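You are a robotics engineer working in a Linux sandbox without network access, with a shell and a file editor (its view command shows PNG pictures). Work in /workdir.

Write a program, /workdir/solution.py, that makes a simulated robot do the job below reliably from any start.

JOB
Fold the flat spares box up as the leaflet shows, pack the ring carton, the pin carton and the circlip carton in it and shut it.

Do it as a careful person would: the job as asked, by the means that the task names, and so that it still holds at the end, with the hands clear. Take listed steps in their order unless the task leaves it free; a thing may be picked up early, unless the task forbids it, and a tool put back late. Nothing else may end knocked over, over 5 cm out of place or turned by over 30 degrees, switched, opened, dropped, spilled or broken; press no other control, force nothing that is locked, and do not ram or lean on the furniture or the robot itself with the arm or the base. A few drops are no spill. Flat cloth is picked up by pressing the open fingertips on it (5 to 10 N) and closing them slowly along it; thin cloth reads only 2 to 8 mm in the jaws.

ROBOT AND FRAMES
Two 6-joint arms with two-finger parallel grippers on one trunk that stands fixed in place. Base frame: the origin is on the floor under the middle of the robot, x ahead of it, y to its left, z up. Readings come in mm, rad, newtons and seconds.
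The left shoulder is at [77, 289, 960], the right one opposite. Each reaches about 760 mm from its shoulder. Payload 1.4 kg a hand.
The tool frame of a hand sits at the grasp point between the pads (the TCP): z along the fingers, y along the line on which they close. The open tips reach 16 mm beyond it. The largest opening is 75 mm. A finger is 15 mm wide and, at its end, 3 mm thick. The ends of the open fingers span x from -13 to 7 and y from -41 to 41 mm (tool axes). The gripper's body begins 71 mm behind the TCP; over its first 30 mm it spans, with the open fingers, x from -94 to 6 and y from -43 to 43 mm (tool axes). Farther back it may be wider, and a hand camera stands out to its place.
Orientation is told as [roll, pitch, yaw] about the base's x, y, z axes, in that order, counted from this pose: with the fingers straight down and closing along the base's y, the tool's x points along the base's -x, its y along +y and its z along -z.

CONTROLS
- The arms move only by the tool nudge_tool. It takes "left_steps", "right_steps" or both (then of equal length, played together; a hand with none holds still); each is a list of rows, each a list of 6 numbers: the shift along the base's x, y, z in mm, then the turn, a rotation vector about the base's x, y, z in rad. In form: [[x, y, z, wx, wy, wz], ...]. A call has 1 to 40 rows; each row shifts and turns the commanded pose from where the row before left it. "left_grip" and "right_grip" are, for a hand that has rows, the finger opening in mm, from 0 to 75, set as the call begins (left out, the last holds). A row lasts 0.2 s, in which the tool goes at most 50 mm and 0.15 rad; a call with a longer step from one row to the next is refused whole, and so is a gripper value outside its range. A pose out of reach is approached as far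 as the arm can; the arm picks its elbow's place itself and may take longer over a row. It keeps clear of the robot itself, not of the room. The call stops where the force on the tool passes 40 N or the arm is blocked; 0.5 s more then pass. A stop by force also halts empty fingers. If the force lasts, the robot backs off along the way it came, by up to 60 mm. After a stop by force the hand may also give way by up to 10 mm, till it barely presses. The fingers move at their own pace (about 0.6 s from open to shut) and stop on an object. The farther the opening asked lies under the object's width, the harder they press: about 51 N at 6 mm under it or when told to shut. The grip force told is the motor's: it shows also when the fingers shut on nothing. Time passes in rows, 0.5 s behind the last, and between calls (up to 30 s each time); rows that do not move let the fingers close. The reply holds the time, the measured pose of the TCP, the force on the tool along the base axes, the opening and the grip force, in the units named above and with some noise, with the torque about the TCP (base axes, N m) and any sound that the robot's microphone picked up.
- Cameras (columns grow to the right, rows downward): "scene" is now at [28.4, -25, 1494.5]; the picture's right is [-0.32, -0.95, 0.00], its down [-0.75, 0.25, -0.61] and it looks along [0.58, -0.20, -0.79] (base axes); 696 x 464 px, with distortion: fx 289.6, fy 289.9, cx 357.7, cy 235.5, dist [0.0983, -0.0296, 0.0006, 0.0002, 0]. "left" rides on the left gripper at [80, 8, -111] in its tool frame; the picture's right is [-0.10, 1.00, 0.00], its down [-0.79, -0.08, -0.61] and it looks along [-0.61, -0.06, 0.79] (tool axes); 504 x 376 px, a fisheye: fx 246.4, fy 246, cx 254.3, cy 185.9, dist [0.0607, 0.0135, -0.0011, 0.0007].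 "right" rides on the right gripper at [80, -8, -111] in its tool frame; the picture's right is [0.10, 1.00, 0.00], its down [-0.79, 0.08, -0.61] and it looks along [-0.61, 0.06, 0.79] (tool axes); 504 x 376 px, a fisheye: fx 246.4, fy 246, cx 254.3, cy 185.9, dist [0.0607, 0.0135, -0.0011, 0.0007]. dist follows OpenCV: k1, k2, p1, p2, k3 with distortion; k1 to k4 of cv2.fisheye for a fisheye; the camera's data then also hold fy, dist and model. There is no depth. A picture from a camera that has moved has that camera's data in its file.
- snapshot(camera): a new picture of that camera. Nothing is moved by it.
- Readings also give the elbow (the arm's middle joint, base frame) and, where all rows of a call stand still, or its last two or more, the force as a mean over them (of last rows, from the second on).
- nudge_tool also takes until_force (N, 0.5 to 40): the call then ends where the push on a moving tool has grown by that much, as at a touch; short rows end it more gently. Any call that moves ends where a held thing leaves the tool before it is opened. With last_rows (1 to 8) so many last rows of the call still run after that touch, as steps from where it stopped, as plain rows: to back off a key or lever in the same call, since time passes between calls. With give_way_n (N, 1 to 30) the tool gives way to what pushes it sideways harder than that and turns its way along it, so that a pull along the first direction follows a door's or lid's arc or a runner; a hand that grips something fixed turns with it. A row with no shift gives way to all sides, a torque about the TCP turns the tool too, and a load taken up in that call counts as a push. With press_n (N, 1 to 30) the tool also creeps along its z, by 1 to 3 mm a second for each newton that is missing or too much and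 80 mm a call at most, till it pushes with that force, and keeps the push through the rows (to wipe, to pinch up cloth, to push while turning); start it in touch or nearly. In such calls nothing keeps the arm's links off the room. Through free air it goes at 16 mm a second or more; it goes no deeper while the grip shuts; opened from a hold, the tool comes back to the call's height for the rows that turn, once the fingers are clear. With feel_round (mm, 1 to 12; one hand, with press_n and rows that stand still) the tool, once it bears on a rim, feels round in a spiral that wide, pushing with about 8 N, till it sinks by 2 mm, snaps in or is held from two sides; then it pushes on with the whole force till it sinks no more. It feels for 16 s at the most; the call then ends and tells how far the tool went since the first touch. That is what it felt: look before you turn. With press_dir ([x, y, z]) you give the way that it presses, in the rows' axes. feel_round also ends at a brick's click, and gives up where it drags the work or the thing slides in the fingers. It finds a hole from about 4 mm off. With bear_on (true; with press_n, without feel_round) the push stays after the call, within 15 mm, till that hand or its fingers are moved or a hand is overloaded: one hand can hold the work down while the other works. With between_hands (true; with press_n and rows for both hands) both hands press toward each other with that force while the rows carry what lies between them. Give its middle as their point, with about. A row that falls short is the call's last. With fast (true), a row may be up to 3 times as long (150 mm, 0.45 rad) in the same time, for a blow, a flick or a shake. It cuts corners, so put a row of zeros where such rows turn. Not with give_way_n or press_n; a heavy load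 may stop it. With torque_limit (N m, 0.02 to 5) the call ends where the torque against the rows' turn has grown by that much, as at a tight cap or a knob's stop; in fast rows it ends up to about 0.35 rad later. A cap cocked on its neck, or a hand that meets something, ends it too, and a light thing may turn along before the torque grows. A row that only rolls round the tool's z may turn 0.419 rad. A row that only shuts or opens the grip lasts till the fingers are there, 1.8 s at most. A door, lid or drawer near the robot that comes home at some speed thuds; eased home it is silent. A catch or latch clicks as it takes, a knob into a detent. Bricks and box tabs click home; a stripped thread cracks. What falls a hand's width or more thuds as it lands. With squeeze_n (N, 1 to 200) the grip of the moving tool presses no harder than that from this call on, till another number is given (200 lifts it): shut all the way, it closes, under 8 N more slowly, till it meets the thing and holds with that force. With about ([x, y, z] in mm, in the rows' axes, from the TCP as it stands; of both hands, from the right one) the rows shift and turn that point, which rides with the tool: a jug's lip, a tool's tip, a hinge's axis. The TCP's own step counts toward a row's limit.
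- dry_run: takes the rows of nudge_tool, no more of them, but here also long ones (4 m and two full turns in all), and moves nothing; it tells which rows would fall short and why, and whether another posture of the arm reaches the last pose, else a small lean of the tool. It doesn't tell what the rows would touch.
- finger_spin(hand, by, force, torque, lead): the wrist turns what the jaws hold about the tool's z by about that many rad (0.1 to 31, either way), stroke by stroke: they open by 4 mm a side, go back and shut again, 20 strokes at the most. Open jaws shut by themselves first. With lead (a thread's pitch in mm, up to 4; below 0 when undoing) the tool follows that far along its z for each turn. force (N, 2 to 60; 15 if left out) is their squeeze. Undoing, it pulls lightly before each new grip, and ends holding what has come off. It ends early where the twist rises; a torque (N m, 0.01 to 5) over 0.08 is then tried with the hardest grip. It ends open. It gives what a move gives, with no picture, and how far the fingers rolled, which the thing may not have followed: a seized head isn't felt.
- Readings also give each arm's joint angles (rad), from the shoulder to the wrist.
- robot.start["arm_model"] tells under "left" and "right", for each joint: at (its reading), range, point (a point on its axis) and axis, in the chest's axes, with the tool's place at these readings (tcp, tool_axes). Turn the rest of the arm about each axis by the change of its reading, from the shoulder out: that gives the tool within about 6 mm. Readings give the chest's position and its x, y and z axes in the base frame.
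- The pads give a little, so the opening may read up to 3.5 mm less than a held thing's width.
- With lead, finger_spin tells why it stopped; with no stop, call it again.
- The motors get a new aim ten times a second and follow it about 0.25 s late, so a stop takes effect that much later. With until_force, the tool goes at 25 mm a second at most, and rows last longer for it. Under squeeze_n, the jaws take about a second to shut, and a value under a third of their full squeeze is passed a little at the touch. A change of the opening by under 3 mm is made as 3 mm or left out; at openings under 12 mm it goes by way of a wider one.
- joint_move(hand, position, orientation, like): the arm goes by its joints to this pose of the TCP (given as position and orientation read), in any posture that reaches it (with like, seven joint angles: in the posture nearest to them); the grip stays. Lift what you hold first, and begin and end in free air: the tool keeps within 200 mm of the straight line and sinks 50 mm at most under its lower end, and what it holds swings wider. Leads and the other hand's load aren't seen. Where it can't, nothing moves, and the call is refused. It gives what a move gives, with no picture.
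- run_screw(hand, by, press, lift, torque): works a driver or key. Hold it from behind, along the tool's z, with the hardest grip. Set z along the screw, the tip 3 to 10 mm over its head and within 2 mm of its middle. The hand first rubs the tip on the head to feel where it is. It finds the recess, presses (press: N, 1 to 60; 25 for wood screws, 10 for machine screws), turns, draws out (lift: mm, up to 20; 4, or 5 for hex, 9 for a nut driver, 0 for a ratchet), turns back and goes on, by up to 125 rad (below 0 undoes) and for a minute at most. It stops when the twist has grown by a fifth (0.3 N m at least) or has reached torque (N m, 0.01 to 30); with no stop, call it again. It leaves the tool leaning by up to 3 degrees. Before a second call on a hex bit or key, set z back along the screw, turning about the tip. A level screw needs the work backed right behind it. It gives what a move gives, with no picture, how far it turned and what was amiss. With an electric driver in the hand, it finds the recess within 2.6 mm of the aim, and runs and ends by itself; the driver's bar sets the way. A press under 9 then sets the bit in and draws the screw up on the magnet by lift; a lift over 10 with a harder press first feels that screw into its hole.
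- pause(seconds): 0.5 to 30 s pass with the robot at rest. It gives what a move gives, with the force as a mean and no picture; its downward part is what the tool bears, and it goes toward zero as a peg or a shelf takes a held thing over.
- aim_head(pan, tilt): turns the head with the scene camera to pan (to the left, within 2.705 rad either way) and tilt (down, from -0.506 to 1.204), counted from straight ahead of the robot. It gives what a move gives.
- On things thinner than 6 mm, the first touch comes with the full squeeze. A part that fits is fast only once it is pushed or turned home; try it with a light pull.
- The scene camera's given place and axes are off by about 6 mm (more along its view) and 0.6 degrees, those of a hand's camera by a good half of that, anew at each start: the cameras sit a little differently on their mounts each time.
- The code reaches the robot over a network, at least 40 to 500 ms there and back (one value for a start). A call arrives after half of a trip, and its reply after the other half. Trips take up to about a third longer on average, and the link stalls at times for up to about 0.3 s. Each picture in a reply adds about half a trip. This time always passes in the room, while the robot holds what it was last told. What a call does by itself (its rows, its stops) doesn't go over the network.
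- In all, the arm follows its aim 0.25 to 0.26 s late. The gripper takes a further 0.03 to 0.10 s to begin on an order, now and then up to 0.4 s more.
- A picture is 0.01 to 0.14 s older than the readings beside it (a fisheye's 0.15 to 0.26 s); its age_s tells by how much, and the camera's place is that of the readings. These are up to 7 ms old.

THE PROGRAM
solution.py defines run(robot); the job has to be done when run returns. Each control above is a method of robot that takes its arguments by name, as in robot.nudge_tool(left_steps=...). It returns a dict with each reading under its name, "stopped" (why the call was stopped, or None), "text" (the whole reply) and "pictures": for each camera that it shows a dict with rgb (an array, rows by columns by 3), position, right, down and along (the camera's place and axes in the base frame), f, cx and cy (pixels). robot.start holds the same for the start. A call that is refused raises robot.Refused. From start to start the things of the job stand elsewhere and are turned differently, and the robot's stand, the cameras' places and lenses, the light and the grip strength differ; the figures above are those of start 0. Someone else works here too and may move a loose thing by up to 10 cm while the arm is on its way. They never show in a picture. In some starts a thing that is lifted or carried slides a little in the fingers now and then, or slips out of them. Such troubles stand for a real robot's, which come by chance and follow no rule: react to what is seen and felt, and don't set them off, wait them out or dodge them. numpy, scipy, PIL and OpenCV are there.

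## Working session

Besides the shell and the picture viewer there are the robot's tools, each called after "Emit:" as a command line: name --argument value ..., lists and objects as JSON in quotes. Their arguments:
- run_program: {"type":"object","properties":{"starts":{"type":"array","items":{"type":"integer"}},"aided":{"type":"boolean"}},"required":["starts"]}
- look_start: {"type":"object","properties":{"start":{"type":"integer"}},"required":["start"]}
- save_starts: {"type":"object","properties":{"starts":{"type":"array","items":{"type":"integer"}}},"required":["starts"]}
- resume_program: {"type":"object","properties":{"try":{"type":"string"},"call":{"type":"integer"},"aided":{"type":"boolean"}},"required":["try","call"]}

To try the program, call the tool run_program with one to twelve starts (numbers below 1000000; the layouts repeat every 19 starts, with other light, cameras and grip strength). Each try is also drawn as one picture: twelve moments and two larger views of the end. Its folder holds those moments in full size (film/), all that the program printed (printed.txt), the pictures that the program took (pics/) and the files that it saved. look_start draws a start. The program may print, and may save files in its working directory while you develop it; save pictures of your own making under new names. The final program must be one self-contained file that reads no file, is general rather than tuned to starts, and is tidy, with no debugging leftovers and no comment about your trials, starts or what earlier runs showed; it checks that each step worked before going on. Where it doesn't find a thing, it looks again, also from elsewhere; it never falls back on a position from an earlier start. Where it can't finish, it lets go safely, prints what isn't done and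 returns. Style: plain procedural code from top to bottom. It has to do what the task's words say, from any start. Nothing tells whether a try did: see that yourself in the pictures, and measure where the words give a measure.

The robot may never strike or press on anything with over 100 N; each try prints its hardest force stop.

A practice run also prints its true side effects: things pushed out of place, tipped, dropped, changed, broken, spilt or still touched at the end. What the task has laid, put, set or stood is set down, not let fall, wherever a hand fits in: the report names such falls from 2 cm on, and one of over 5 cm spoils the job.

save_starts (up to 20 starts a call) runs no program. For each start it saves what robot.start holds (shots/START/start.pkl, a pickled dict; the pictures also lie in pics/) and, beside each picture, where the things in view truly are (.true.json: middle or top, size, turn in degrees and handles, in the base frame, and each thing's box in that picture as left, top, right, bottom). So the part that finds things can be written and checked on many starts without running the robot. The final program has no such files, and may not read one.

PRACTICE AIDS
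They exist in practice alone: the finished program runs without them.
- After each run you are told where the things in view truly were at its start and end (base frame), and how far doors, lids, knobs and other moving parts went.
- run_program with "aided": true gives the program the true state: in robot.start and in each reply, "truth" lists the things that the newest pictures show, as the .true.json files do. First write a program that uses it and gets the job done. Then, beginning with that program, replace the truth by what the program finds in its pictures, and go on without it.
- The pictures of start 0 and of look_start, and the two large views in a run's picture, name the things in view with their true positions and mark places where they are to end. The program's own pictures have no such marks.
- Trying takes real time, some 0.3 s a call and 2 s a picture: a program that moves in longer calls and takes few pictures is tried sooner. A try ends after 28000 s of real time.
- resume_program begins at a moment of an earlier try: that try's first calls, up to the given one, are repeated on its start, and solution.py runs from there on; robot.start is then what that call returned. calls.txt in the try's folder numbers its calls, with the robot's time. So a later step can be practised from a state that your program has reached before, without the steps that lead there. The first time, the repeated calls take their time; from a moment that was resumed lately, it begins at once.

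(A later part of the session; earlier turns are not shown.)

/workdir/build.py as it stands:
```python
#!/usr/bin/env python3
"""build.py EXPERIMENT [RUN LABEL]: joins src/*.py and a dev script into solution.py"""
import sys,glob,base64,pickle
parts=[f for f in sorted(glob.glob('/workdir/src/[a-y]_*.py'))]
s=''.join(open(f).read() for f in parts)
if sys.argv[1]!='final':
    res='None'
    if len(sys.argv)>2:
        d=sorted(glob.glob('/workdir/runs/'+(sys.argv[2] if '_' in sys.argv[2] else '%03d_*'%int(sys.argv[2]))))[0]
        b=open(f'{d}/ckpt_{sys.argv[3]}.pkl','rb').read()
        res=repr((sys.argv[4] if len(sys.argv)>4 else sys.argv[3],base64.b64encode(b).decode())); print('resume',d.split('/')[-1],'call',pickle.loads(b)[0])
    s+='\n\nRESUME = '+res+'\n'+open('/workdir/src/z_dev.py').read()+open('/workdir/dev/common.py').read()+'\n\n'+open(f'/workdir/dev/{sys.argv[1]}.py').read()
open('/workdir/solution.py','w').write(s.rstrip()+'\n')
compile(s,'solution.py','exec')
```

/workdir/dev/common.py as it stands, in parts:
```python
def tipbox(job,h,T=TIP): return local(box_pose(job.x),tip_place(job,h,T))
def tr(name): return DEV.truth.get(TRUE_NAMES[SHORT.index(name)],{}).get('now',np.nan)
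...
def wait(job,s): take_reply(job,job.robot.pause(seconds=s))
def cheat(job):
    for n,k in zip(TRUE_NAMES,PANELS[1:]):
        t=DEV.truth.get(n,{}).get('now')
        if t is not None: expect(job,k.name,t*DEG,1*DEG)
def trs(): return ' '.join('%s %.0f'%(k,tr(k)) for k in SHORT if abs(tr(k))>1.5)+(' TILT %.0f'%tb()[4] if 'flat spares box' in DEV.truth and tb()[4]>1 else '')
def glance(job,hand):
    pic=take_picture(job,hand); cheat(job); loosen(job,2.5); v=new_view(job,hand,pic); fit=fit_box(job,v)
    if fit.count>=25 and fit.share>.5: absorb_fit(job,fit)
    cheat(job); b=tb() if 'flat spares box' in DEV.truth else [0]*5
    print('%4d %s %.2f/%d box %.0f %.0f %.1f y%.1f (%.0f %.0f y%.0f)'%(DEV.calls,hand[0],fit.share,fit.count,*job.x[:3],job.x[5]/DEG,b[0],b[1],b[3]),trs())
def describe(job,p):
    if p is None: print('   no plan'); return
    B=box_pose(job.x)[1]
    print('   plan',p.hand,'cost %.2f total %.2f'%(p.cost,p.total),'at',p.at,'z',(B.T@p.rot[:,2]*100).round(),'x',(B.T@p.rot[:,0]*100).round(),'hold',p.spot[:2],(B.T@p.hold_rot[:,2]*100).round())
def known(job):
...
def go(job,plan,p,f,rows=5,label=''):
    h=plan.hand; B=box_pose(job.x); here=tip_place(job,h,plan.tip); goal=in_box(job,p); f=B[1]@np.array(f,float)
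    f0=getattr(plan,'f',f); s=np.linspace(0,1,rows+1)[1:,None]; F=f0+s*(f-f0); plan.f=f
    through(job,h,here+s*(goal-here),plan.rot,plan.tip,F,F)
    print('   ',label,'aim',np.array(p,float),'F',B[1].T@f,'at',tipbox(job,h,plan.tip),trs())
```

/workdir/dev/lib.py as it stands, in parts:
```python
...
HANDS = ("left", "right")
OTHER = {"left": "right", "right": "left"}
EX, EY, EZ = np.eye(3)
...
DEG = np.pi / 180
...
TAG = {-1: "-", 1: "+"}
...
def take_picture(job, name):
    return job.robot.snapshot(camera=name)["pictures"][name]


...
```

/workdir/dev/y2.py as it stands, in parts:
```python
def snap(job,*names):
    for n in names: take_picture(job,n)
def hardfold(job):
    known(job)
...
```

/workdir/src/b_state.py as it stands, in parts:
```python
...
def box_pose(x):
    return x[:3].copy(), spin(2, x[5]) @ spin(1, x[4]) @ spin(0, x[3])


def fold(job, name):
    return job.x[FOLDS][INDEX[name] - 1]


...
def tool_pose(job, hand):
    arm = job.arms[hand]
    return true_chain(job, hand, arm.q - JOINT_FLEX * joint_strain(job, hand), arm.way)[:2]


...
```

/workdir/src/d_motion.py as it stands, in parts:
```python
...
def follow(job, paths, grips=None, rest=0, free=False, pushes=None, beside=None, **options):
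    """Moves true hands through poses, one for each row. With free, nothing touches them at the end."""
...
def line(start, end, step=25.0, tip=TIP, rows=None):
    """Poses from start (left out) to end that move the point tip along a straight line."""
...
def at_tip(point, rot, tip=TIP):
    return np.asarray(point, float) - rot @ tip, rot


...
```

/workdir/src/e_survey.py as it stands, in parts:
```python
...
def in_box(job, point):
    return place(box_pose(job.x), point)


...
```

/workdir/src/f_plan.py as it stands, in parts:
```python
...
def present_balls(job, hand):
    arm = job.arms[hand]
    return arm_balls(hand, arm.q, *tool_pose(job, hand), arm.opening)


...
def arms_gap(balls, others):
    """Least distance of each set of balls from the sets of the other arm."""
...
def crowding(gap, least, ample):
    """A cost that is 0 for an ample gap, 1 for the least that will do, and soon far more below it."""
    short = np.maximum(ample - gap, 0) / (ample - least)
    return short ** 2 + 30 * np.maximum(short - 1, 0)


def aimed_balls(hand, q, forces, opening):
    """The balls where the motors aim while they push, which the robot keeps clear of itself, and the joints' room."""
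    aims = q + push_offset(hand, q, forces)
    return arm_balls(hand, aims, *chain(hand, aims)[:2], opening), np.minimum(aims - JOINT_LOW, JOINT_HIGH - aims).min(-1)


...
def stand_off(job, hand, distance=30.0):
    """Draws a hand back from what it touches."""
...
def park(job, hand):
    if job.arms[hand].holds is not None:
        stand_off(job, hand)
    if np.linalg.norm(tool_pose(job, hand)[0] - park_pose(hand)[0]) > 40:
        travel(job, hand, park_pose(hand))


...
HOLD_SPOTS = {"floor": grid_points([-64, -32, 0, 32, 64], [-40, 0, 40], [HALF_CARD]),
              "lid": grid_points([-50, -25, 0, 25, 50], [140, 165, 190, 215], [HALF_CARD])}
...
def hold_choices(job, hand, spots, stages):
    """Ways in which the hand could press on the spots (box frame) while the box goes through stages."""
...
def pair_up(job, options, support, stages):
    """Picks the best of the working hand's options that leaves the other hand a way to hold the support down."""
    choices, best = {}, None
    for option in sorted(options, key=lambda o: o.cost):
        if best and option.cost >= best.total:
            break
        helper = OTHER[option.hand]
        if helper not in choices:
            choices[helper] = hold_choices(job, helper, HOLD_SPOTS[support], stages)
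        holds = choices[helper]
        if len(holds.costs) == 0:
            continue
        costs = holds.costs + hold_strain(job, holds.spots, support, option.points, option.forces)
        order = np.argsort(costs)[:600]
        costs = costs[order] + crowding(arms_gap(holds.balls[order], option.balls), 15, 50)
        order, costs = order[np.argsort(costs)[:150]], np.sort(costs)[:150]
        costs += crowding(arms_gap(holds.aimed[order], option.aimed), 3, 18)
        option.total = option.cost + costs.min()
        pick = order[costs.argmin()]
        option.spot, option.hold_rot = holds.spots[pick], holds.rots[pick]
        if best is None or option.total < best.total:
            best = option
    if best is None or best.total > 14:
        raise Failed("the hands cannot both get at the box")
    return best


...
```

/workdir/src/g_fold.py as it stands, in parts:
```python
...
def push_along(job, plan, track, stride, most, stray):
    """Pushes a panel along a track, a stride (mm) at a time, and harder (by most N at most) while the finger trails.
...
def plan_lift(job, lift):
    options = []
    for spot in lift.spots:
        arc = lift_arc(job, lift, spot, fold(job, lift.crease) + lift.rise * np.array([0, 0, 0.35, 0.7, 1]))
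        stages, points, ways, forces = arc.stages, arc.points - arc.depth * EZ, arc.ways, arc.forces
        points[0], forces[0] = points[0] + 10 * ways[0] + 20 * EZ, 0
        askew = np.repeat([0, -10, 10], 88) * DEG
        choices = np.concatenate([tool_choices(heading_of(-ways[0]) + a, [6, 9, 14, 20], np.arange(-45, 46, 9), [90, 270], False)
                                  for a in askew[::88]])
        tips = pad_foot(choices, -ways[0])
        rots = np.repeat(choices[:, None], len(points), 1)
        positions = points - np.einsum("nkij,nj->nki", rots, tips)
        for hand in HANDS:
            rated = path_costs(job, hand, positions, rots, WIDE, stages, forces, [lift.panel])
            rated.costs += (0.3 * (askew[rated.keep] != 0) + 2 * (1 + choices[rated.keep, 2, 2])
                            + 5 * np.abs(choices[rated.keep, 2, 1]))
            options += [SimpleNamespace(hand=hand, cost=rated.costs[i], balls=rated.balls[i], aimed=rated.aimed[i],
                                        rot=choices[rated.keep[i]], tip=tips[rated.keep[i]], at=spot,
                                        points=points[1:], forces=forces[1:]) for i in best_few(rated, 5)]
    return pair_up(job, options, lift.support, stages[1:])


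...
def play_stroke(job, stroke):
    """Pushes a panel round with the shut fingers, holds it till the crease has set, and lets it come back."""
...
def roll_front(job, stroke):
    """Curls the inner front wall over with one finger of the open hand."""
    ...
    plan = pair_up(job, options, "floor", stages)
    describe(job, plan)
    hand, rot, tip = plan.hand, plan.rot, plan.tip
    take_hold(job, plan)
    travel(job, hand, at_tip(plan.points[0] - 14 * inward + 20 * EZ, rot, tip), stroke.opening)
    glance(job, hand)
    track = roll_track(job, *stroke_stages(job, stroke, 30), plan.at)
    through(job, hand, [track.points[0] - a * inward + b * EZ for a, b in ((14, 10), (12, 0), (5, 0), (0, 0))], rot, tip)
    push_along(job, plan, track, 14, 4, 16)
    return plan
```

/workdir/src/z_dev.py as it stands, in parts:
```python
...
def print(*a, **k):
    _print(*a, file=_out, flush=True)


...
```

```bash
cd /workdir && ./p "" 170
```

```text
== 039_start4
--- hard at call 116, clock 245
   plan left cost 0.06 total 0.79 at [144.6   0. ] z [  -0.   -0. -100.] x [-50. -87.   0.] hold [-32.   0.] [0. 0. 0.]
 118 l 0.96/86 box 383 128 741.5 y1.3 (372 136 y2) s- 81 s+ 75
      28/18 of 81 off [ 0.4  0.9 -5.8] extra 0.0 s- 81 s+ 102
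      49/46 of 81 off [ 1.4  1.1 -1.9] extra -1.0 s- 81 s+ 128
      58/67 of 81 off [ 0.4  1.6 -2.5] extra -1.0 s- 81 s+ 141 fe+ -12 be+ -12
      61/76 of 81 off [ 0.7  2.  -3.8] extra 0.1 s- 81 s+ 146 fe+ -24 be+ -24
      63/79 of 81 off [ 0.9  2.4 -5.3] extra 2.0 s- 81 s+ 149 fe+ -35 be+ -35
      69/81 of 81 off [ 1.3  5.5 -9.9] extra 3.9 s- 81 s+ 160 fe+ -74 be+ -74
      74/81 of 81 off [ 3.8  8.2 -8.1] extra 5.0 s- 81 s+ 160 fe+ -76 be+ -76
      73/81 of 81 off [ 3.7  7.9 -7.8] extra 5.0 s- 81 s+ 161 fe+ -78 be+ -78
      73/81 of 81 off [ 3.9  7.9 -7.9] extra 5.0 s- 81 s+ 161 fe+ -78 be+ -78
      held s- 81 s+ 161 fe+ -78 be+ -78
 131 l 1.00/96 box 383 129 741.4 y1.0 (372 136 y2) s- 81 s+ 83 fe+ -44 be+ -44
   plan right cost 0.18 total 1.05 at [-144.6  -45. ] z [ -0.  47. -88.] x [ -0. -88. -47.] hold [32.  0.] [ -6. -51. -86.]
 137 r 0.97/57 box 376 129 741.9 y0.5 (372 136 y2) s- 81 s+ 83 fe+ -44 be+ -44
      25/18 of 59 off [0.3 1.1 0.8] extra 0.0 s- 100 s+ 83 fe+ -44 be+ -44
      47/43 of 59 off [ 1.3 -1.1  1.1] extra -1.0 s- 135 s+ 83 fe+ -44 be+ -44
      53/59 of 59 off [ 1.3 -1.7  0.8] extra -1.0 s- 144 fe- -18 be- -18 s+ 83 fe+ -44 be+ -44
      55/59 of 59 off [ 1.2 -1.4  0.7] extra -0.4 s- 147 fe- -29 be- -29 s+ 83 fe+ -44 be+ -44
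      57/59 of 59 off [ 1.5 -1.3  0.7] extra -0.1 s- 150 fe- -40 be- -40 s+ 83 fe+ -44 be+ -44
      59/59 of 59 off [ 2.9 -1.2 -2.2] extra 0.1 s- 158 fe- -70 be- -70 s+ 83 fe+ -44 be+ -44
      held s- 160 fe- -74 be- -74 s+ 83 fe+ -44 be+ -44
 147 r 0.47/24 box 376 129 741.9 y0.5 (372 136 y2) s- 94 fe- -40 be- -40 s+ 83 fe+ -44 be+ -44
--- ears at call 147, clock 320
   plan right cost 2.78 total 3.68 at [-141.  -114.3] z [-23.  46. -86.] x [-15. -89. -44.] hold [ 0. 40.] [ -6. -51. -86.]
 152 r 0.91/104 box 380 130 742.1 y-0.0 (372 136 y2) s- 94 fe- -40 be- -40 s+ 83 be+ -44
      27/24 of 167 off [0.6 0.1 2.4] extra 0.0 s- 93 fe- -15 be- -40 s+ 83 be+ -44
      51/52 of 167 off [1.5 1.2 1.6] extra -0.6 s- 94 be- -40 s+ 83 be+ -44
      75/75 of 167 off [-0.2  0.1  1. ] extra -0.6 s- 95 fe- 20 be- -40 s+ 83 be+ -44
      72/99 of 167 off [-0.8  1.4  2.5] extra -0.7 s- 96 fe- 21 be- -40 s+ 83 be+ -44
      76/96 of 167 off [0.  0.1 2. ] extra 2.0 s- 101 fe- 21 be- -40 s+ 83 be+ -44 fr -3 rim 2
      76/100 of 167 off [-0.  -0.   2.4] extra 2.0 s- 102 fe- 21 be- -40 s+ 84 be+ -44 fr -3 rim 2
      76/100 of 167 off [ 0.1 -0.2  2.5] extra 2.0 s- 102 fe- 21 be- -40 s+ 84 be+ -44 fr -3 rim 2
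      held s- 102 fe- 22 be- -40 s+ 84 be+ -44 fr -3 rim 2
 163 r 0.89/104 box 380 129 742.5 y0.7 (372 136 y2) s- 94 fe- 5 be- -40 s+ 84 be+ -44
   plan right cost 2.05 total 2.30 at [-141.  -114.3] z [ 11.  46. -88.] x [ 30. -86. -41.] hold [ 0. 40.] [0. 0. 0.]
 165 r 0.94/130 box 382 129 742.1 y0.8 (372 136 y2) s- 94 fe- 5 be- -40 s+ 84 be+ -44
      23/24 of 124 off [1.3 2.9 3.2] extra 0.0 s- 94 fe- 25 be- -40 s+ 84 be+ -44
      43/47 of 124 off [-2.9  3.2 -0.8] extra 0.0 s- 93 fe- 47 be- -40 s+ 84 be+ -44
      40/68 of 124 off [-3.2  5.  -0.3] extra 0.4 s- 93 fe- 48 be- -40 s+ 84 be+ -44
      40/64 of 124 off [-3.   4.9 -0.4] extra 2.0 s- 93 fe- 48 be- -40 s+ 84 be+ -44
      41/65 of 124 off [-2.9  4.8 -0.3] extra 2.0 s- 93 fe- 49 be- -40 s+ 84 be+ -44
      held s- 93 fe- 50 be- -40 s+ 84 be+ -44
 174 r 0.95/131 box 380 128 742.4 y0.6 (372 136 y2) s- 93 fe- 17 be- -40 s+ 84 be+ -44
   plan right cost 2.40 total 2.73 at [ 141.  -114.3] z [ 35.  31. -88.] x [-91. -12. -41.] hold [ 0. 40.] [0. 0. 0.]
 176 r 0.89/106 box 381 132 742.6 y0.0 (372 135 y2) s- 93 fe- 17 be- -40 s+ 84 fe+ -44 be+ -44
      29/24 of 169 off [-3.4  3.5 -1.8] extra 0.0 s- 93 fe- 17 be- -40 s+ 90 fe+ -9 be+ -44
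      52/53 of 169 off [-0.1 -1.7  0.8] extra -0.8 s- 93 fe- 17 be- -40 s+ 92 fe+ 5 be+ -44
      74/76 of 169 off [-1.1 -1.3  0.3] extra -0.7 s- 93 fe- 17 be- -40 s+ 92 fe+ 33 be+ -44
      85/99 of 169 off [0.1 0.2 1.6] extra -0.6 s- 93 fe- 17 be- -40 s+ 93 fe+ 46 be+ -44
      107/109 of 169 off [2.5 7.3 4.6] extra 1.0 s- 93 fe- 17 be- -40 s+ 92 fe+ 84 be+ -44
      134/132 of 169 off [ 0.4 -0.1  0.2] extra 1.2 s- 93 fe- 17 be- -40 s+ 92 fe+ 96 be+ -44
      162/158 of 169 off [ 3.4 -2.7  3.4] extra 0.8 s- 93 fe- 17 be- -40 s+ 88 fe+ 133 be+ -44
      168/169 of 169 off [ 2.6 -2.1 -0.6] extra 0.1 s- 93 fe- 17 be- -40 s+ 89 fe+ 144 be+ -44
      held s- 93 fe- 17 be- -40 s+ 89 fe+ 144 be+ -44
 188 r 0.40/45 box 381 132 742.6 y0.0 (372 135 y2) s- 93 fe- 17 be- -40 s+ 88 fe+ 84 be+ -44
   plan left cost 2.71 total 3.47 at [-141.   114.3] z [-10. -62. -78.] x [-44. -68.  59.] hold [-32. -40.] [  -0.    0. -100.]
 194 l 0.89/73 box 381 128 742.1 y0.9 (372 135 y2) s- 93 fe- 17 be- -40 s+ 88 fe+ 84 be+ -44
      22/24 of 206 off [-0.3  0.4  1.5] extra 0.0 s- 80 fe- 17 be- -28 s+ 88 fe+ 84 be+ -44
      21/46 of 206 off [-0.4  0.8  3.5] extra 0.1 s- 80 fe- 17 be- -28 s+ 88 fe+ 84 be+ -44
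      20/46 of 206 off [0.8 1.1 2.8] extra 2.0 s- 78 fe- 17 be- -25 s+ 88 fe+ 84 be+ -44
      19/44 of 206 off [1.7 1.3 2.4] extra 2.0 s- 77 fe- 17 be- -22 s+ 88 fe+ 84 be+ -44
      held s- 77 fe- 17 be- -23 s+ 88 fe+ 84 be+ -44
 202 l 1.00/68 box 379 127 742.1 y0.1 (373 135 y1) s- 80 fe- 17 be- -30 s+ 88 fe+ 84 be+ -44
   plan left cost 2.96 total 3.31 at [-141.   114.3] z [-19. -60. -78.] x [-53. -61.  59.] hold [-32. -40.] [0. 0. 0.]
 204 l 0.93/91 box 379 127 742.3 y-0.5 (373 135 y1) s- 80 fe- 17 be- -30 s+ 88 fe+ 84 be+ -44
      3/24 of 186 off [0.8 1.2 2. ] extra 0.0 s- 80 fe- 17 be- -31 s+ 88 fe+ 84 be+ -44
      2/27 of 186 off [0.1 0.8 2.2] extra 2.0 s- 80 fe- 17 be- -32 s+ 88 fe+ 84 be+ -44
      2/27 of 186 off [0.2 0.6 2.1] extra 2.0 s- 80 fe- 17 be- -32 s+ 88 fe+ 84 be+ -44
      held s- 80 fe- 17 be- -32 s+ 88 fe+ 84 be+ -44
 211 l 0.95/88 box 380 127 742.3 y-0.6 (373 135 y1) s- 80 fe- 17 be- -31 s+ 88 fe+ 84
   plan left cost 2.39 total 3.34 at [141.  114.3] z [  3. -34. -94.] x [-77.  59. -23.] hold [-64. -40.] [ -8.  30. -95.]
 216 l 0.98/116 box 383 126 742.8 y0.9 (373 135 y1) s- 80 fe- 17 be- -31 s+ 88 fe+ 84 be+ -44
      30/24 of 171 off [-0.3 -1.8 -2.2] extra 0.0 s- 80 fe- 17 be- -31 s+ 88 fe+ 84 be+ -20
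      55/55 of 171 off [-0.2  1.2 -1. ] extra -0.9 s- 80 fe- 17 be- -31 s+ 92 fe+ 84 be+ 9
      76/80 of 171 off [-0.1  0.6 -0.3] extra -1.0 s- 80 fe- 17 be- -31 s+ 92 fe+ 84 be+ 38
      97/100 of 171 off [-0.1 -0.1 -0.1] extra -0.7 s- 80 fe- 17 be- -31 s+ 92 fe+ 84 be+ 56
      121/121 of 171 off [ 0.7 -0.1  0.1] extra -0.4 s- 80 fe- 17 be- -31 s+ 92 fe+ 84 be+ 85
      145/146 of 171 off [1.7 0.2 1.4] extra -0.6 s- 80 fe- 17 be- -31 s+ 92 fe+ 84 be+ 118
      171/169 of 171 off [4.2 0.3 3.3] extra -0.6 s- 80 fe- 17 be- -31 s+ 92 fe+ 84 be+ 145
      held s- 80 fe- 17 be- -32 s+ 92 fe+ 84 be+ 145
 227 l 0.93/103 box 385 126 742.8 y1.3 (373 135 y1) s- 80 fe- 17 s+ 92 fe+ 84 be+ 84
--- end at call 227, clock 488
```

```bash
cd /workdir && python3 - <<'E'
import re
s=open('src/f_plan.py').read()
s=s.replace('''        helper = OTHER[option.hand]
        if helper not in choices:
            choices[helper] = hold_choices(job, helper, HOLD_SPOTS[support], stages)
''','''        helper = OTHER[option.hand]
        if support is None:
            other = job.arms[helper]
            option.hold_rot = np.zeros((3, 3))
            option.total = (option.cost + crowding(arms_gap(present_balls(job, helper), option.balls), 15, 50)
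                            + crowding(arms_gap(aimed_balls(helper, other.aim, np.zeros(3), other.opening)[0], option.aimed), 3, 18))
            best = option if best is None or option.total < best.total else best
            continue
        if helper not in choices:
            choices[helper] = hold_choices(job, helper, HOLD_SPOTS[support], stages)
''')
open('src/f_plan.py','w').write(s)
s=open('src/g_fold.py').read()
s=s.replace('''        for hand in HANDS:
            near = choices[''','''        for hand in getattr(stroke, "hands", HANDS):
            near = choices[''')
s=s.replace('''    push_along(job, plan, track, 14, 4, 16)
    return plan''','''    plan.f = push_along(job, plan, track, 14, stroke.extra, 16)[1]
    return plan''')
open('src/g_fold.py','w').write(s)
s=open('dev/common.py').read()
s=s.replace("'hold',p.spot[:2],","'hold',getattr(p,'spot',[0,0])[:2],")
s+='''def snap(job,*names):
    for n in names: take_picture(job,n)
'''
open('dev/common.py','w').write(s)
E
cat > dev/y3.py <<'E'
def roll(job):
    f=fold(job,'front'); K=lambda a,b,c:dict(front=a*DEG,rim=b*DEG,inner=c*DEG)
    plan=roll_front(job,SimpleNamespace(keys=[K(f/DEG,0,0),K(90,6,5),K(94,30,14),K(94,58,20)],pushes=[.5,2.3,4.5,6],opening=66,extra=1))
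    job.plan=plan; h=plan.hand
    p=tipbox(job,h,plan.tip); go(job,plan,p-[0,0,1],[0,-1,-10]); 
    job.arms[h].holds=p; job.arms[h].hold_aim=job.arms[h].aim.copy(); cheat(job)
def capture(job):
    h=OTHER[job.plan.hand]
    for s in (-1,1):
        name='side'+TAG[s]; now=fold(job,name)
        play_stroke(job,SimpleNamespace(hands=[h],panel=name,keys=[{name:now},{name:95*DEG}],pushes=[2,4],spots=[np.array([s*144.6,v]) for v in (0,-25,25,50)],outward=s*EX,depth=11,by_tip=0,stride=12,thrust=0,extra=2,back=.1,support=None))
    snap(job,'left','right')
VERBOSE=True
DEV_STEPS=[('roll',roll),('capture',capture)]
E
./build.py y3 036_start4 roll
```

```text
resume 036_start4 call 260
```

Emit:
resume_program --try "036_start4" --call 260 --aided true

```text
start 4: the program ran to its end; ended at 647 s after 42 calls; force stops 0; side effects: kit box inner is still touched; picture: runs/040_start4/film.png
truly, at the start (base frame, mm): flat spares box middle [372.0, 136.0, 741.0], turned 2.0 degrees; ring carton middle [448.0, -132.0, 749.0], turned 167.0 degrees; flat spares box inside top [372.0, 137.0, 743.0], turned 2.0 degrees; pin carton middle [535.0, -189.0, 750.0], turned -83.0 degrees; circlip carton middle [525.0, -75.0, 749.0], turned -74.0 degrees; flat spares box left side middle [251.0, 132.0, 741.0], turned to 0.0 degrees (shut 90.0, open 0.0); flat spares box left front ear middle [255.0, 34.0, 741.0], turned to -0.0 degrees (shut 90.0, open 0.0); flat spares box front wall middle [375.0, 40.0, 741.0], turned to -0.0 degrees (shut 90.0, open 0.0); flat spares box wall top middle [376.0, 13.0, 741.0], turned to -0.0 degrees (shut 90.0, open 0.0); flat spares box inner wall middle [377.0, -14.0, 741.0], turned to -0.0 degrees (shut 90.0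, open 0.0); flat spares box left back ear middle [248.0, 227.0, 741.0], turned to 0.0 degrees (shut 90.0, open 0.0); flat spares box back wall middle [369.0, 231.0, 741.0], turned to -0.0 degrees (shut 90.0, open 0.0); flat spares box right side middle [492.0, 140.0, 741.0], turned to 0.0 degrees (shut 90.0, open 0.0); flat spares box right front ear middle [496.0, 42.0, 741.0], turned to -0.0 degrees (shut 90.0, open 0.0); flat spares box right back ear middle [489.0, 235.0, 741.0], turned to 0.0 degrees (shut 90.0, open 0.0); flat spares box left lid wing middle [255.0, 321.0, 741.0], turned to 0.0 degrees (shut 90.0, open 0.0)
truly, at the end (base frame, mm): flat spares box middle [375.0, 135.0, 741.0], turned -1.0 degrees; ring carton middle [448.0, -132.0, 749.0], turned 167.0 degrees; flat spares box inside top [375.0, 136.0, 743.0], turned -1.0 degrees; pin carton middle [535.0, -189.0, 750.0], turned -83.0 degrees; circlip carton middle [525.0, -75.0, 749.0], turned -74.0 degrees; flat spares box wall top middle [374.0, 67.0, 790.0], turned to 83.8 degrees (shut 90.0, open 0.0); flat spares box inner wall middle [375.0, 94.0, 788.0], turned to 11.5 degrees (shut 90.0, open 0.0); flat spares box front wall middle [374.0, 63.0, 766.0], turned to 90.7 degrees (shut 90.0, open 0.0); flat spares box right side middle [471.0, 133.0, 766.0], turned to 91.4 degrees (shut 90.0, open 0.0); flat spares box right back ear middle [446.0, 207.0, 765.0], turned to 78.4 degrees (shut 90.0, open 0.0); flat spares box left front ear middle [303.0, 84.0, 765.0], turned to 125.2 degrees (shut 90.0, open 0.0); flat spares box left side middle [279.0, 136.0, 766.0], turned to 91.6 degrees (shut 90.0, open 0.0); flat spares box back wall middle [377.0, 230.0, 741.0], turned to 0.0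 degrees (shut 90.0, open 0.0); flat spares box right lid wing middle [488.0, 322.0, 742.0], turned to 0.0 degrees (shut 90.0, open 0.0); flat spares box left back ear middle [307.0, 211.0, 765.0], turned to 75.4 degrees (shut 90.0, open 0.0); flat spares box lid middle [378.0, 321.0, 741.0], turned to -0.0 degrees (shut 90.0, open 0.0)
truly, parts that move: flat spares box left side turns from 90 (shut) to 0 (open) degrees: 0 at the start, 0 to 91.6 on the way, 91.6 at the end; flat spares box left front ear turns from 90 (shut) to 0 (open) degrees: -0 at the start, -0 to 132.2 on the way, 125.2 at the end; flat spares box front wall turns from 90 (shut) to 0 (open) degrees: -0 at the start, -0 to 97.6 on the way, 90.7 at the end; flat spares box wall top turns from 90 (shut) to 0 (open) degrees: -0 at the start, -0.5 to 83.8 on the way, 83.8 at the end; flat spares box inner wall turns from 90 (shut) to 0 (open) degrees: -0 at the start, -0.2 to 15 on the way, 11.5 at the end; flat spares box left back ear turns from 90 (shut) to 0 (open) degrees: 0 at the start, 0 to 75.5 on the way, 75.4 at the end; flat spares box back wall turns from 90 (shut) to 0 (open) degrees: -0 at the start, -0 to -0 on the way, 0 at the end; flat spares box right side turns from 90 (shut) to 0 (open) degrees: 0 at the start, 0 to 91.6 on the way, 91.4 at the end
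```

```bash
cd /workdir && ./p "" 170 | sed 's/be- 76 //; s/be+ 78 //'
```

```text
== 040_start4
--- roll at call 260, clock 573
   plan right cost 0.03 total 1.20 at 0 z [ 13.  -0. -99.] x [-99.  -0. -13.] hold [ 0. 40.] [ 21. -64. -74.]
 265 r 0.94/109 box 379 126 741.5 y1.4 (372 135 y2) s- 77 fe- 75 s+ 74 fe+ 75 fr 28
      10/14 of 151 off [-4.7 -5.1  3.4] extra 0.0 s- 77 fe- 75 s+ 74 fe+ 75 fr 39 rim 2
      25/24 of 151 off [-4.5 -2.9  3. ] extra 0.4 s- 77 fe- 75 s+ 74 fe+ 75 fr 46 rim 4 in 3
      38/39 of 151 off [-4.3 -2.7  3.2] extra 0.2 s- 76 fe- 77 s+ 74 fe+ 75 fr 52 rim 5 in 4
      53/52 of 151 off [-4.5 -1.4  2. ] extra 0.2 s- 75 fe- 79 s+ 72 fe+ 78 fr 60 rim 7 in 6
      75/67 of 151 off [ 5.2 -0.9  3. ] extra -0.1 s- 74 fe- 83 s+ 71 fe+ 82 fr 71 rim 7 in 6
      97/89 of 151 off [7.  0.1 1.8] extra -1.0 s- 74 fe- 88 s+ 71 fe+ 87 fr 84 rim 7 in 6
      115/111 of 151 off [6.5 1.2 2.7] extra -1.0 s- 74 fe- 107 s+ 71 fe+ 103 fr 95 rim 10 in 8
      134/129 of 151 off [6.6 4.  3.5] extra -1.0 s- 73 fe- 118 s+ 70 fe+ 111 fr 97 rim 31 in 13
      145/148 of 151 off [5.3 4.6 1.9] extra -1.0 s- 73 fe- 121 s+ 73 fe+ 122 fr 98 rim 47 in 14
      146/151 of 151 off [6.5 6.6 2.4] extra -0.7 s- 74 fe- 124 s+ 74 fe+ 124 fr 98 rim 50 in 15
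      147/151 of 151 off [6.3 6.3 2.5] extra -0.2 s- 75 fe- 125 s+ 75 fe+ 126 fr 97 rim 52 in 15
      147/151 of 151 off [5.8 5.4 1.7] extra 0.1 s- 75 fe- 126 s+ 75 fe+ 126 fr 97 rim 53 in 15
      148/151 of 151 off [5.8 5.1 1.4] extra 1.0 s- 76 fe- 126 s+ 75 fe+ 127 fr 97 rim 54 in 15
     aim [  5.8 -26.8  60.8] F [ -0.  -1. -10.] at [  7.1 -25.8  61.2] s- 76 fe- 127 s+ 76 fe+ 127 fr 97 rim 56 in 14
--- capture at call 280, clock 604
   plan left cost 0.19 total 0.59 at [-144.6   50. ] z [  0. -47. -88.] x [  0.  88. -47.] hold [0, 0] [0. 0. 0.]
 283 l 0.97/145 box 381 126 741.2 y1.2 (372 135 y2) s- 77 fe- 129 s+ 77 fe+ 129 fr 96 rim 59 in 14
      3/12 of 17 off [-0.3 -0.8  1.5] extra 0.0 s- 78 fe- 130 s+ 78 fe+ 130 fr 96 rim 62 in 13
      5/15 of 17 off [-0.2  0.6  1.3] extra 1.0 s- 79 fe- 130 s+ 79 fe+ 131 fr 96 rim 64 in 13
      8/17 of 17 off [-0.1  3.4  0.8] extra 2.0 s- 80 fe- 130 s+ 80 fe+ 131 fr 95 rim 65 in 13
      14/17 of 17 off [-2.7  2.2  0.8] extra 2.0 s- 81 fe- 131 s+ 81 fe+ 132 fr 95 rim 67 in 13
      14/17 of 17 off [-2.4  2.3  1.1] extra 2.0 s- 82 fe- 131 s+ 81 fe+ 132 fr 94 rim 68 in 13
      14/17 of 17 off [-1.8  2.2  1.2] extra 2.0 s- 82 fe- 131 s+ 82 fe+ 132 fr 94 rim 70 in 12
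      held s- 84 fe- 132 s+ 84 fe+ 133 fr 93 rim 72 in 12
 293 l 0.98/138 box 382 126 741.3 y-1.0 (377 135 y-2) s- 84 fe- 132 s+ 84 fe+ 133 fr 93 rim 73 in 12
   plan left cost 0.09 total 7.86 at [144.6  50. ] z [  0. -24. -97.] x [-87.  49. -12.] hold [0, 0] [0. 0. 0.]
 295 l 0.81/137 box 384 124 741.4 y-2.3 (377 135 y-2) s- 85 fe- 132 s+ 85 fe+ 133 fr 93 rim 74 in 12
      9/9 of 9 off [-3.2 -0.1  0.8] extra 0.0 s- 92 fe- 126 be- 75 s+ 92 fe+ 102 fr 91 rim 83 in 12
      held s- 92 fe- 126 be- 75 s+ 92 fe+ 98 fr 91 rim 84 in 12
 300 l 0.83/120 box 386 124 741.4 y-0.9 (375 135 y-1) s- 92 fe- 125 be- 75 s+ 91 fe+ 95 fr 91 rim 84 in 12
--- end at call 302, clock 646
```

```bash
cd /workdir && cat > dev/y3.py <<'E'
def capture(job):
    plan=job.plan; h=plan.hand; plan.f=box_pose(job.x)[1]@[0,-1,-10.]
    p=tipbox(job,h,plan.tip); go(job,plan,p-[0,0,3],[0,-2,-16])
    for k in range(6):
        wait(job,10); print('   ',tipbox(job,h,plan.tip),trs())
        if min(tr('s-'),tr('s+'))>90: break
    for F in (8,4,2,0,-2):
        p=tipbox(job,h,plan.tip); go(job,plan,p+[0,0,.5],[0,0,-F]); wait(job,2); print('        ',tipbox(job,h,plan.tip),trs())
        if max(tr('fe-'),tr('fe+'))<100: break
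def finish(job):
    plan=job.plan; h=plan.hand
    for a in (0,15,30,45,60,75):
        a*=DEG; n=np.array([0,-np.sin(a),-np.cos(a)])
        go(job,plan,np.array([0,-64.5+32*np.cos(a),48.1-32*np.sin(a)])-2*n,n*7)
    snap(job,'left','right')
DEV_STEPS=[('capture',capture),('finish',finish)]
E
./build.py y3 040_start4 capture
```

```text
resume 040_start4 call 280
```

Emit:
resume_program --try "040_start4" --call 280 --aided true

```text
start 4: the program ran to its end; ended at 690 s after 24 calls; force stops 0; side effects: kit box is still touched; kit box inner is still touched; picture: runs/041_start4/film.png
truly, at the start (base frame, mm): flat spares box middle [372.0, 136.0, 741.0], turned 2.0 degrees; ring carton middle [448.0, -132.0, 749.0], turned 167.0 degrees; flat spares box inside top [372.0, 137.0, 743.0], turned 2.0 degrees; pin carton middle [535.0, -189.0, 750.0], turned -83.0 degrees; circlip carton middle [525.0, -75.0, 749.0], turned -74.0 degrees; flat spares box left side middle [251.0, 132.0, 741.0], turned to 0.0 degrees (shut 90.0, open 0.0); flat spares box left front ear middle [255.0, 34.0, 741.0], turned to -0.0 degrees (shut 90.0, open 0.0); flat spares box front wall middle [375.0, 40.0, 741.0], turned to -0.0 degrees (shut 90.0, open 0.0); flat spares box wall top middle [376.0, 13.0, 741.0], turned to -0.0 degrees (shut 90.0, open 0.0); flat spares box inner wall middle [377.0, -14.0, 741.0], turned to -0.0 degrees (shut 90.0, open 0.0); flat spares box left back ear middle [248.0, 227.0, 741.0], turned to 0.0 degrees (shut 90.0, open 0.0); flat spares box back wall middle [369.0, 231.0, 741.0], turned to -0.0 degrees (shut 90.0, open 0.0); flat spares box right side middle [492.0, 140.0, 741.0], turned to 0.0 degrees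 (shut 90.0, open 0.0); flat spares box right front ear middle [496.0, 42.0, 741.0], turned to -0.0 degrees (shut 90.0, open 0.0); flat spares box right back ear middle [489.0, 235.0, 741.0], turned to 0.0 degrees (shut 90.0, open 0.0); flat spares box left lid wing middle [255.0, 321.0, 741.0], turned to 0.0 degrees (shut 90.0, open 0.0)
truly, at the end (base frame, mm): flat spares box middle [372.0, 135.0, 741.0], turned 2.0 degrees; ring carton middle [448.0, -132.0, 749.0], turned 167.0 degrees; flat spares box inside top [372.0, 136.0, 743.0], turned 2.0 degrees; pin carton middle [535.0, -189.0, 750.0], turned -83.0 degrees; flat spares box front wall middle [374.0, 63.0, 766.0], turned to 89.4 degrees (shut 90.0, open 0.0); flat spares box wall top middle [374.0, 66.0, 789.0], turned to 97.5 degrees (shut 90.0, open 0.0); flat spares box inner wall middle [374.0, 79.0, 767.0], turned to 60.3 degrees (shut 90.0, open 0.0); flat spares box back wall middle [370.0, 230.0, 741.0], turned to 0.0 degrees (shut 90.0, open 0.0); flat spares box left back ear middle [300.0, 208.0, 765.0], turned to 75.4 degrees (shut 90.0, open 0.0); flat spares box left front ear middle [307.0, 65.0, 766.0], turned to 89.6 degrees (shut 90.0, open 0.0); flat spares box right back ear middle [440.0, 210.0, 765.0], turned to 78.4 degrees (shut 90.0, open 0.0); flat spares box left side middle [276.0, 132.0, 766.0], turned to 90.0 degrees (shut 90.0, open 0.0); flat spares box right side middle [468.0, 137.0, 766.0], turned to 90.3 degrees (shut 90.0, open 0.0); flat spares box lid middle [367.0, 321.0, 741.0], turned to -0.0 degrees (shut 90.0, open 0.0); flat spares box left lid wing middle [257.0, 321.0, 741.0], turned to 0.0 degrees (shut 90.0, open 0.0); flat spares box right lid wing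 middle [477.0, 327.0, 742.0], turned to -0.0 degrees (shut 90.0, open 0.0)
truly, parts that move: flat spares box left side turns from 90 (shut) to 0 (open) degrees: 0 at the start, 0 to 90.8 on the way, 90 at the end; flat spares box left front ear turns from 90 (shut) to 0 (open) degrees: -0 at the start, -0 to 139.7 on the way, 89.6 at the end; flat spares box front wall turns from 90 (shut) to 0 (open) degrees: -0 at the start, -0 to 97.6 on the way, 89.4 at the end; flat spares box wall top turns from 90 (shut) to 0 (open) degrees: -0 at the start, -0 to 98.5 on the way, 97.5 at the end; flat spares box inner wall turns from 90 (shut) to 0 (open) degrees: -0 at the start, -0 to 60.3 on the way, 60.3 at the end; flat spares box left back ear turns from 90 (shut) to 0 (open) degrees: 0 at the start, 0 to 75.5 on the way, 75.4 at the end; flat spares box back wall turns from 90 (shut) to 0 (open) degrees: -0 at the start, -0 to -0 on the way, 0 at the end; flat spares box right side turns from 90 (shut) to 0 (open) degrees: 0 at the start, 0 to 90.5 on the way, 90.3 at the end
```

```bash
cd /workdir && ./p "" 170 | sed 's/be- 7. //; s/be+ 7. //'
```

```text
== 041_start4
--- capture at call 280, clock 604
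     aim [  7.1 -25.8  58.2] F [ -0.  -2. -16.] at [  6.7 -26.8  59.1] s- 77 fe- 128 s+ 77 fe+ 129 fr 97 rim 57 in 15
    [  7.3 -26.6  56.3] s- 80 fe- 133 s+ 80 fe+ 133 fr 95 rim 65 in 14
    [  7.  -27.2  54.5] s- 83 fe- 135 s+ 83 fe+ 135 fr 94 rim 70 in 13
    [  6.7 -27.8  53.5] s- 85 fe- 136 s+ 85 fe+ 136 fr 93 rim 74 in 13
    [  6.5 -28.4  52.1] s- 87 fe- 137 s+ 87 fe+ 137 fr 92 rim 77 in 12
    [  6.7 -28.6  50.5] s- 90 fe- 140 s+ 90 fe+ 140 fr 92 rim 80 in 11
     aim [  6.7 -28.6  51. ] F [-0.  0. -8.] at [  6.8 -29.4  46.3] s- 90 fe- 140 s+ 90 fe+ 140 fr 92 rim 81 in 10
         [  6.8 -29.4  46.4] s- 90 fe- 140 s+ 90 fe+ 140 fr 92 rim 81 in 10
     aim [  6.8 -29.4  46.9] F [-0.  0. -4.] at [  7.  -30.2  47.4] s- 91 fe- 102 s+ 89 fe+ 138 fr 91 rim 82 in 10
         [  6.9 -30.5  47.8] s- 91 fe- 91 s+ 89 fe+ 137 fr 91 rim 82 in 10
     aim [  6.9 -30.5  48.3] F [-0.  0. -2.] at [  7.2 -30.6  48.8] s- 91 fe- 90 s+ 88 fe+ 133 fr 90 rim 82 in 8
         [  7.2 -30.7  49.3] s- 90 fe- 90 s+ 87 fe+ 131 fr 90 rim 81 in 8
     aim [  7.2 -30.7  49.8] F [0. 0. 0.] at [  7.8 -31.4  53.6] s- 90 fe- 90 s+ 84 fe+ 118 fr 90 rim 76 in 7
         [  7.4 -31.2  54. ] s- 90 fe- 90 s+ 83 fe+ 118 fr 90 rim 75 in 7
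     aim [  7.4 -31.2  54.5] F [ 0. -0.  2.] at [  8.1 -33.8  63.3] s- 88 fe- 90 s+ 80 fe+ 106 fr 90 rim 63 in 5
         [  7.8 -34.3  64.4] s- 88 fe- 90 s+ 80 fe+ 105 fr 90 rim 62 in 4
--- finish at call 296, clock 680
     aim [  0.  -32.5  50.1] F [-0.  0. -7.] at [  6.1 -31.3  48.5] s- 89 fe- 90 s+ 88 fe+ 106 fr 90 rim 81 in 9
     aim [  0.  -33.1  41.7] F [ 0.  -1.8 -6.8] at [  6.5 -33.6  37.1] s- 90 fe- 90 s+ 90 fe+ 93 fr 90 rim 97 in 12
     aim [  0.  -35.8  33.8] F [ 0.  -3.5 -6.1] at [  7.9 -36.   34.1] s- 90 fe- 90 s+ 90 fe+ 92 fr 90 rim 98 in 15
     aim [  0.  -40.5  26.9] F [-0.  -4.9 -4.9] at [  8.5 -38.1  30.1] s- 90 fe- 90 s+ 90 fe+ 90 fr 90 rim 98 in 22
     aim [  0.  -46.8  21.4] F [ 0.  -6.1 -3.5] at [  7.1 -50.4  17.7] s- 90 fe- 90 s+ 90 fe+ 90 fr 90 rim 98 in 58
     aim [  0.  -54.3  17.7] F [-0.  -6.8 -1.8] at [  8.7 -52.5  18.5] s- 90 fe- 90 s+ 90 fe+ 90 fr 90 rim 98 in 60
--- end at call 304, clock 690
```

```bash
cd /workdir && cat > dev/y3.py <<'E'
def capture(job):
    plan=job.plan; h=plan.hand; plan.f=box_pose(job.x)[1]@[0,-1,-10.]
    for k in range(6):
        p=tipbox(job,h,plan.tip); go(job,plan,[0,-32,min(p[2],56)-3],[0,-3,-14],label='press')
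        for j in range(2):
            if tipbox(job,h,plan.tip)[2]<42: return
            wait(job,6); print('   ',tipbox(job,h,plan.tip),trs())
        p=tipbox(job,h,plan.tip); go(job,plan,[0,-35,p[2]+4],[0,0,0],label='ease'); wait(job,1); print('        ',tipbox(job,h,plan.tip),trs())
def finish(job):
    plan=job.plan; h=plan.hand
    for a in (30,45,60):
        a*=DEG; n=np.array([0,-np.sin(a),-np.cos(a)])
        go(job,plan,np.array([0,-64.5+32*np.cos(a),48.1-32*np.sin(a)])-2*n,n*7)
    p=tipbox(job,h,plan.tip)
    for g in (50,35,22,14,0):
        pos,rot=tool_pose(job,h); mid=in_box(job,[p[0],-68,16]); tip=plan.tip*[1,0,1]
        follow(job,{h:line((pos,rot),at_tip(mid+box_pose(job.x)[1][:,1]*(-g/2+10 if g>20 else 0),plan.rot,tip),tip=tip,rows=4)},{h:g},rest=2,squeeze_n=30)
        print('   grip',g,job.reply[h+'_grip_width'],job.reply[h+'_grip_force'],tipbox(job,h,tip),trs())
    follow(job,{h:line(tool_pose(job,h),tool_pose(job,h),rows=3)},{h:40})
    stand_off(job,h,70); glance(job,h); park(job,'left'); glance(job,h); snap(job,'left','right','scene')
DEV_STEPS=[('capture',capture),('finish',finish)]
E
./build.py y3 040_start4 capture
```

```text
resume 040_start4 call 280
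```

Emit:
resume_program --try "040_start4" --call 280 --aided true

```text
start 4: the program ran to its end; ended at 666 s after 28 calls; force stops 0; side effects: none; picture: runs/042_start4/film.png
truly, at the start (base frame, mm): flat spares box middle [372.0, 136.0, 741.0], turned 2.0 degrees; ring carton middle [448.0, -132.0, 749.0], turned 167.0 degrees; flat spares box inside top [372.0, 137.0, 743.0], turned 2.0 degrees; pin carton middle [535.0, -189.0, 750.0], turned -83.0 degrees; circlip carton middle [525.0, -75.0, 749.0], turned -74.0 degrees; flat spares box left side middle [251.0, 132.0, 741.0], turned to 0.0 degrees (shut 90.0, open 0.0); flat spares box left front ear middle [255.0, 34.0, 741.0], turned to -0.0 degrees (shut 90.0, open 0.0); flat spares box front wall middle [375.0, 40.0, 741.0], turned to -0.0 degrees (shut 90.0, open 0.0); flat spares box wall top middle [376.0, 13.0, 741.0], turned to -0.0 degrees (shut 90.0, open 0.0); flat spares box inner wall middle [377.0, -14.0, 741.0], turned to -0.0 degrees (shut 90.0, open 0.0); flat spares box left back ear middle [248.0, 227.0, 741.0], turned to 0.0 degrees (shut 90.0, open 0.0); flat spares box back wall middle [369.0, 231.0, 741.0], turned to -0.0 degrees (shut 90.0, open 0.0); flat spares box right side middle [492.0, 140.0, 741.0], turned to 0.0 degrees (shut 90.0, open 0.0); flat spares box right front ear middle [496.0, 42.0, 741.0], turned to -0.0 degrees (shut 90.0, open 0.0); flat spares box right back ear middle [489.0, 235.0, 741.0], turned to 0.0 degrees (shut 90.0, open 0.0); flat spares box left lid wing middle [255.0, 321.0, 741.0], turned to 0.0 degrees (shut 90.0, open 0.0)
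truly, at the end (base frame, mm): flat spares box middle [372.0, 134.0, 742.0], turned 2.0 degrees; ring carton middle [448.0, -132.0, 749.0], turned 167.0 degrees; flat spares box inside top [372.0, 135.0, 743.0], turned 2.0 degrees; pin carton middle [535.0, -189.0, 750.0], turned -83.0 degrees; circlip carton middle [525.0, -75.0, 749.0], turned -74.0 degrees; flat spares box inner wall middle [374.0, 58.0, 800.0], turned to 36.2 degrees (shut 90.0, open 0.0); flat spares box wall top middle [375.0, 36.0, 784.0], turned to 55.7 degrees (shut 90.0, open 0.0); flat spares box front wall middle [374.0, 49.0, 761.0], turned to 55.6 degrees (shut 90.0, open 0.0); flat spares box left front ear middle [302.0, 59.0, 770.0], turned to 81.7 degrees (shut 90.0, open 0.0); flat spares box right front ear middle [449.0, 62.0, 772.0], turned to 78.2 degrees (shut 90.0, open 0.0); flat spares box left side middle [272.0, 131.0, 765.0], turned to 81.3 degrees (shut 90.0, open 0.0); flat spares box right side middle [474.0, 137.0, 765.0], turned to 75.8 degrees (shut 90.0, open 0.0); flat spares box left back ear middle [296.0, 207.0, 769.0], turned to 75.4 degrees (shut 90.0, open 0.0); flat spares box right back ear middle [447.0, 209.0, 771.0], turned to 78.4 degrees (shut 90.0, open 0.0); flat spares box back wall middle [370.0, 230.0, 742.0], turned to 0.0 degrees (shut 90.0, open 0.0); flat spares box lid middle [367.0, 320.0, 741.0], turned to -0.0 degrees (shut 90.0, open 0.0)
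truly, parts that move: flat spares box left side turns from 90 (shut) to 0 (open) degrees: 0 at the start, 0 to 90.1 on the way, 81.3 at the end; flat spares box left front ear turns from 90 (shut) to 0 (open) degrees: -0 at the start, -0 to 129.5 on the way, 81.7 at the end; flat spares box front wall turns from 90 (shut) to 0 (open) degrees: -0 at the start, -0 to 97 on the way, 55.6 at the end; flat spares box wall top turns from 90 (shut) to 0 (open) degrees: -0 at the start, -0 to 97.7 on the way, 55.7 at the end; flat spares box inner wall turns from 90 (shut) to 0 (open) degrees: -0 at the start, -0 to 65 on the way, 36.2 at the end; flat spares box left back ear turns from 90 (shut) to 0 (open) degrees: 0 at the start, 0 to 75.5 on the way, 75.4 at the end; flat spares box back wall turns from 90 (shut) to 0 (open) degrees: -0 at the start, -0 to -0 on the way, 0 at the end; flat spares box right side turns from 90 (shut) to 0 (open) degrees: 0 at the start, 0 to 90.4 on the way, 75.8 at the end
```

```bash
cd /workdir && ./p "" 170 | sed 's/be- 7. //; s/be+ 7. //'
```

```text
== 042_start4
--- capture at call 280, clock 604
    press aim [  0. -32.  53.] F [  0.  -3. -14.] at [  6.5 -29.3  56.7] s- 76 fe- 127 s+ 76 fr 97 rim 57 in 14
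    [  6.7 -29.4  55.3] s- 78 fe- 129 s+ 77 fr 96 rim 60 in 13
    [  6.6 -29.9  54.4] s- 78 fe- 130 s+ 78 fr 96 rim 62 in 13
    ease aim [  0.  -35.   58.4] F [0. 0. 0.] at [  6.4 -32.5  64.4] s- 78 fe- 110 s+ 77 fr 94 rim 56 in 7
         [  6.4 -32.6  64.6] s- 78 fe- 110 s+ 77 fr 94 rim 56 in 7
    press aim [  0. -32.  53.] F [  0.  -3. -14.] at [  5.4 -36.1  49.9] s- 86 fe- 97 s+ 86 fr 90 rim 75 in 12
    [  5.4 -39.5  44.4] s- 89 fe- 91 s+ 90 fr 85 rim 89 in 12
    [  5.5 -40.4  43.4] s- 89 fe- 90 s+ 90 fr 84 rim 92 in 11
    ease aim [  0.  -35.   47.4] F [0. 0. 0.] at [  5.9 -38.1  52.1] s- 88 fe- 89 s+ 88 fr 85 rim 83 in 6
         [  6.2 -37.9  53.1] s- 88 fe- 89 s+ 88 fr 85 rim 81 in 6
    press aim [  0.  -32.   50.1] F [  0.  -3. -14.] at [  3.5 -43.6  20.4] s- 90 fe- 90 s+ 90 fr 88 rim 98 in 53
--- finish at call 291, clock 642
     aim [  0.  -35.8  33.8] F [ 0.  -3.5 -6.1] at [ -2.9 -46.   10.4] s- 90 fe- 90 s+ 90 fr 89 rim 95 in 60
     aim [  0.  -40.5  26.9] F [-0.  -4.9 -4.9] at [ -3.  -49.4  13.1] s- 90 fe- 90 s+ 90 fr 89 rim 96 in 63
     aim [  0.  -46.8  21.4] F [ 0.  -6.1 -3.5] at [ -3.6 -48.5  13.1] s- 90 fe- 90 s+ 90 fr 89 rim 96 in 63
   grip 50 50.2 1.4 [ -2.4 -66.9  22.9] s- 89 fe- 89 s+ 89 fr 87 rim 87 in 51
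   grip 35 35.5 0.4 [ -1.9 -61.1  27.3] s- 89 fe- 89 s+ 89 fr 87 rim 87 in 52
   [297] stopped in row 4 (right hand): the held thing left the tool; the commanded pose is now the measured one
   grip 22 21.6 2.2 [ -1.1 -60.4  27.4] s- 89 fe- 90 s+ 89 fr 88 rim 92 in 59
   grip 14 16.8 18.1 [ -1.7 -61.5  26.6] s- 90 fe- 90 s+ 90 fr 89 rim 95 in 64
   grip 0 16.8 26.4 [ -1.7 -61.5  26.6] s- 90 fe- 90 s+ 90 fr 89 rim 95 in 65
 302 r 0.84/126 box 379 126 741.4 y1.9 (372 134 y2) s- 81 fe- 82 s+ 76 fr 56 rim 56 in 36
 305 r 0.78/169 box 378 126 741.5 y0.5 (372 134 y2) s- 81 fe- 82 s+ 76 fr 56 rim 56 in 36
--- end at call 308, clock 665
```

```bash
cd /workdir && cat > dev/y3.py <<'E'
def finish(job):
    plan=job.plan; h=plan.hand; plan.f=box_pose(job.x)[1]@[0,-3,-14.]
    go(job,plan,[0,-46,4],[0,-4,-5]); go(job,plan,[0,-46,3],[0,-4,-4])
    tip=plan.tip*[1,0,1]; B=box_pose(job.x)[1]
    for g,sq in ((30,20),(0,20),(0,30),(0,40),(0,200)):
        mid=in_box(job,[0,-68,3]); path=line(tool_pose(job,h),at_tip(mid,plan.rot,tip),tip=tip,rows=5)
        follow(job,{h:path},{h:g},rest=3,pushes={h:-3*EZ},squeeze_n=sq)
        print('   grip',g,job.reply[h+'_grip_width'],job.reply[h+'_grip_force'],tipbox(job,h,tip),trs())
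    follow(job,{h:line(tool_pose(job,h),tool_pose(job,h),rows=3)},{h:30})
    stand_off(job,h,70); glance(job,h); park(job,'left'); glance(job,h); snap(job,'left','right','scene')
DEV_STEPS=[('finish',finish)]
E
./build.py y3 042_start4 finish
```

```text
resume 042_start4 call 291
```

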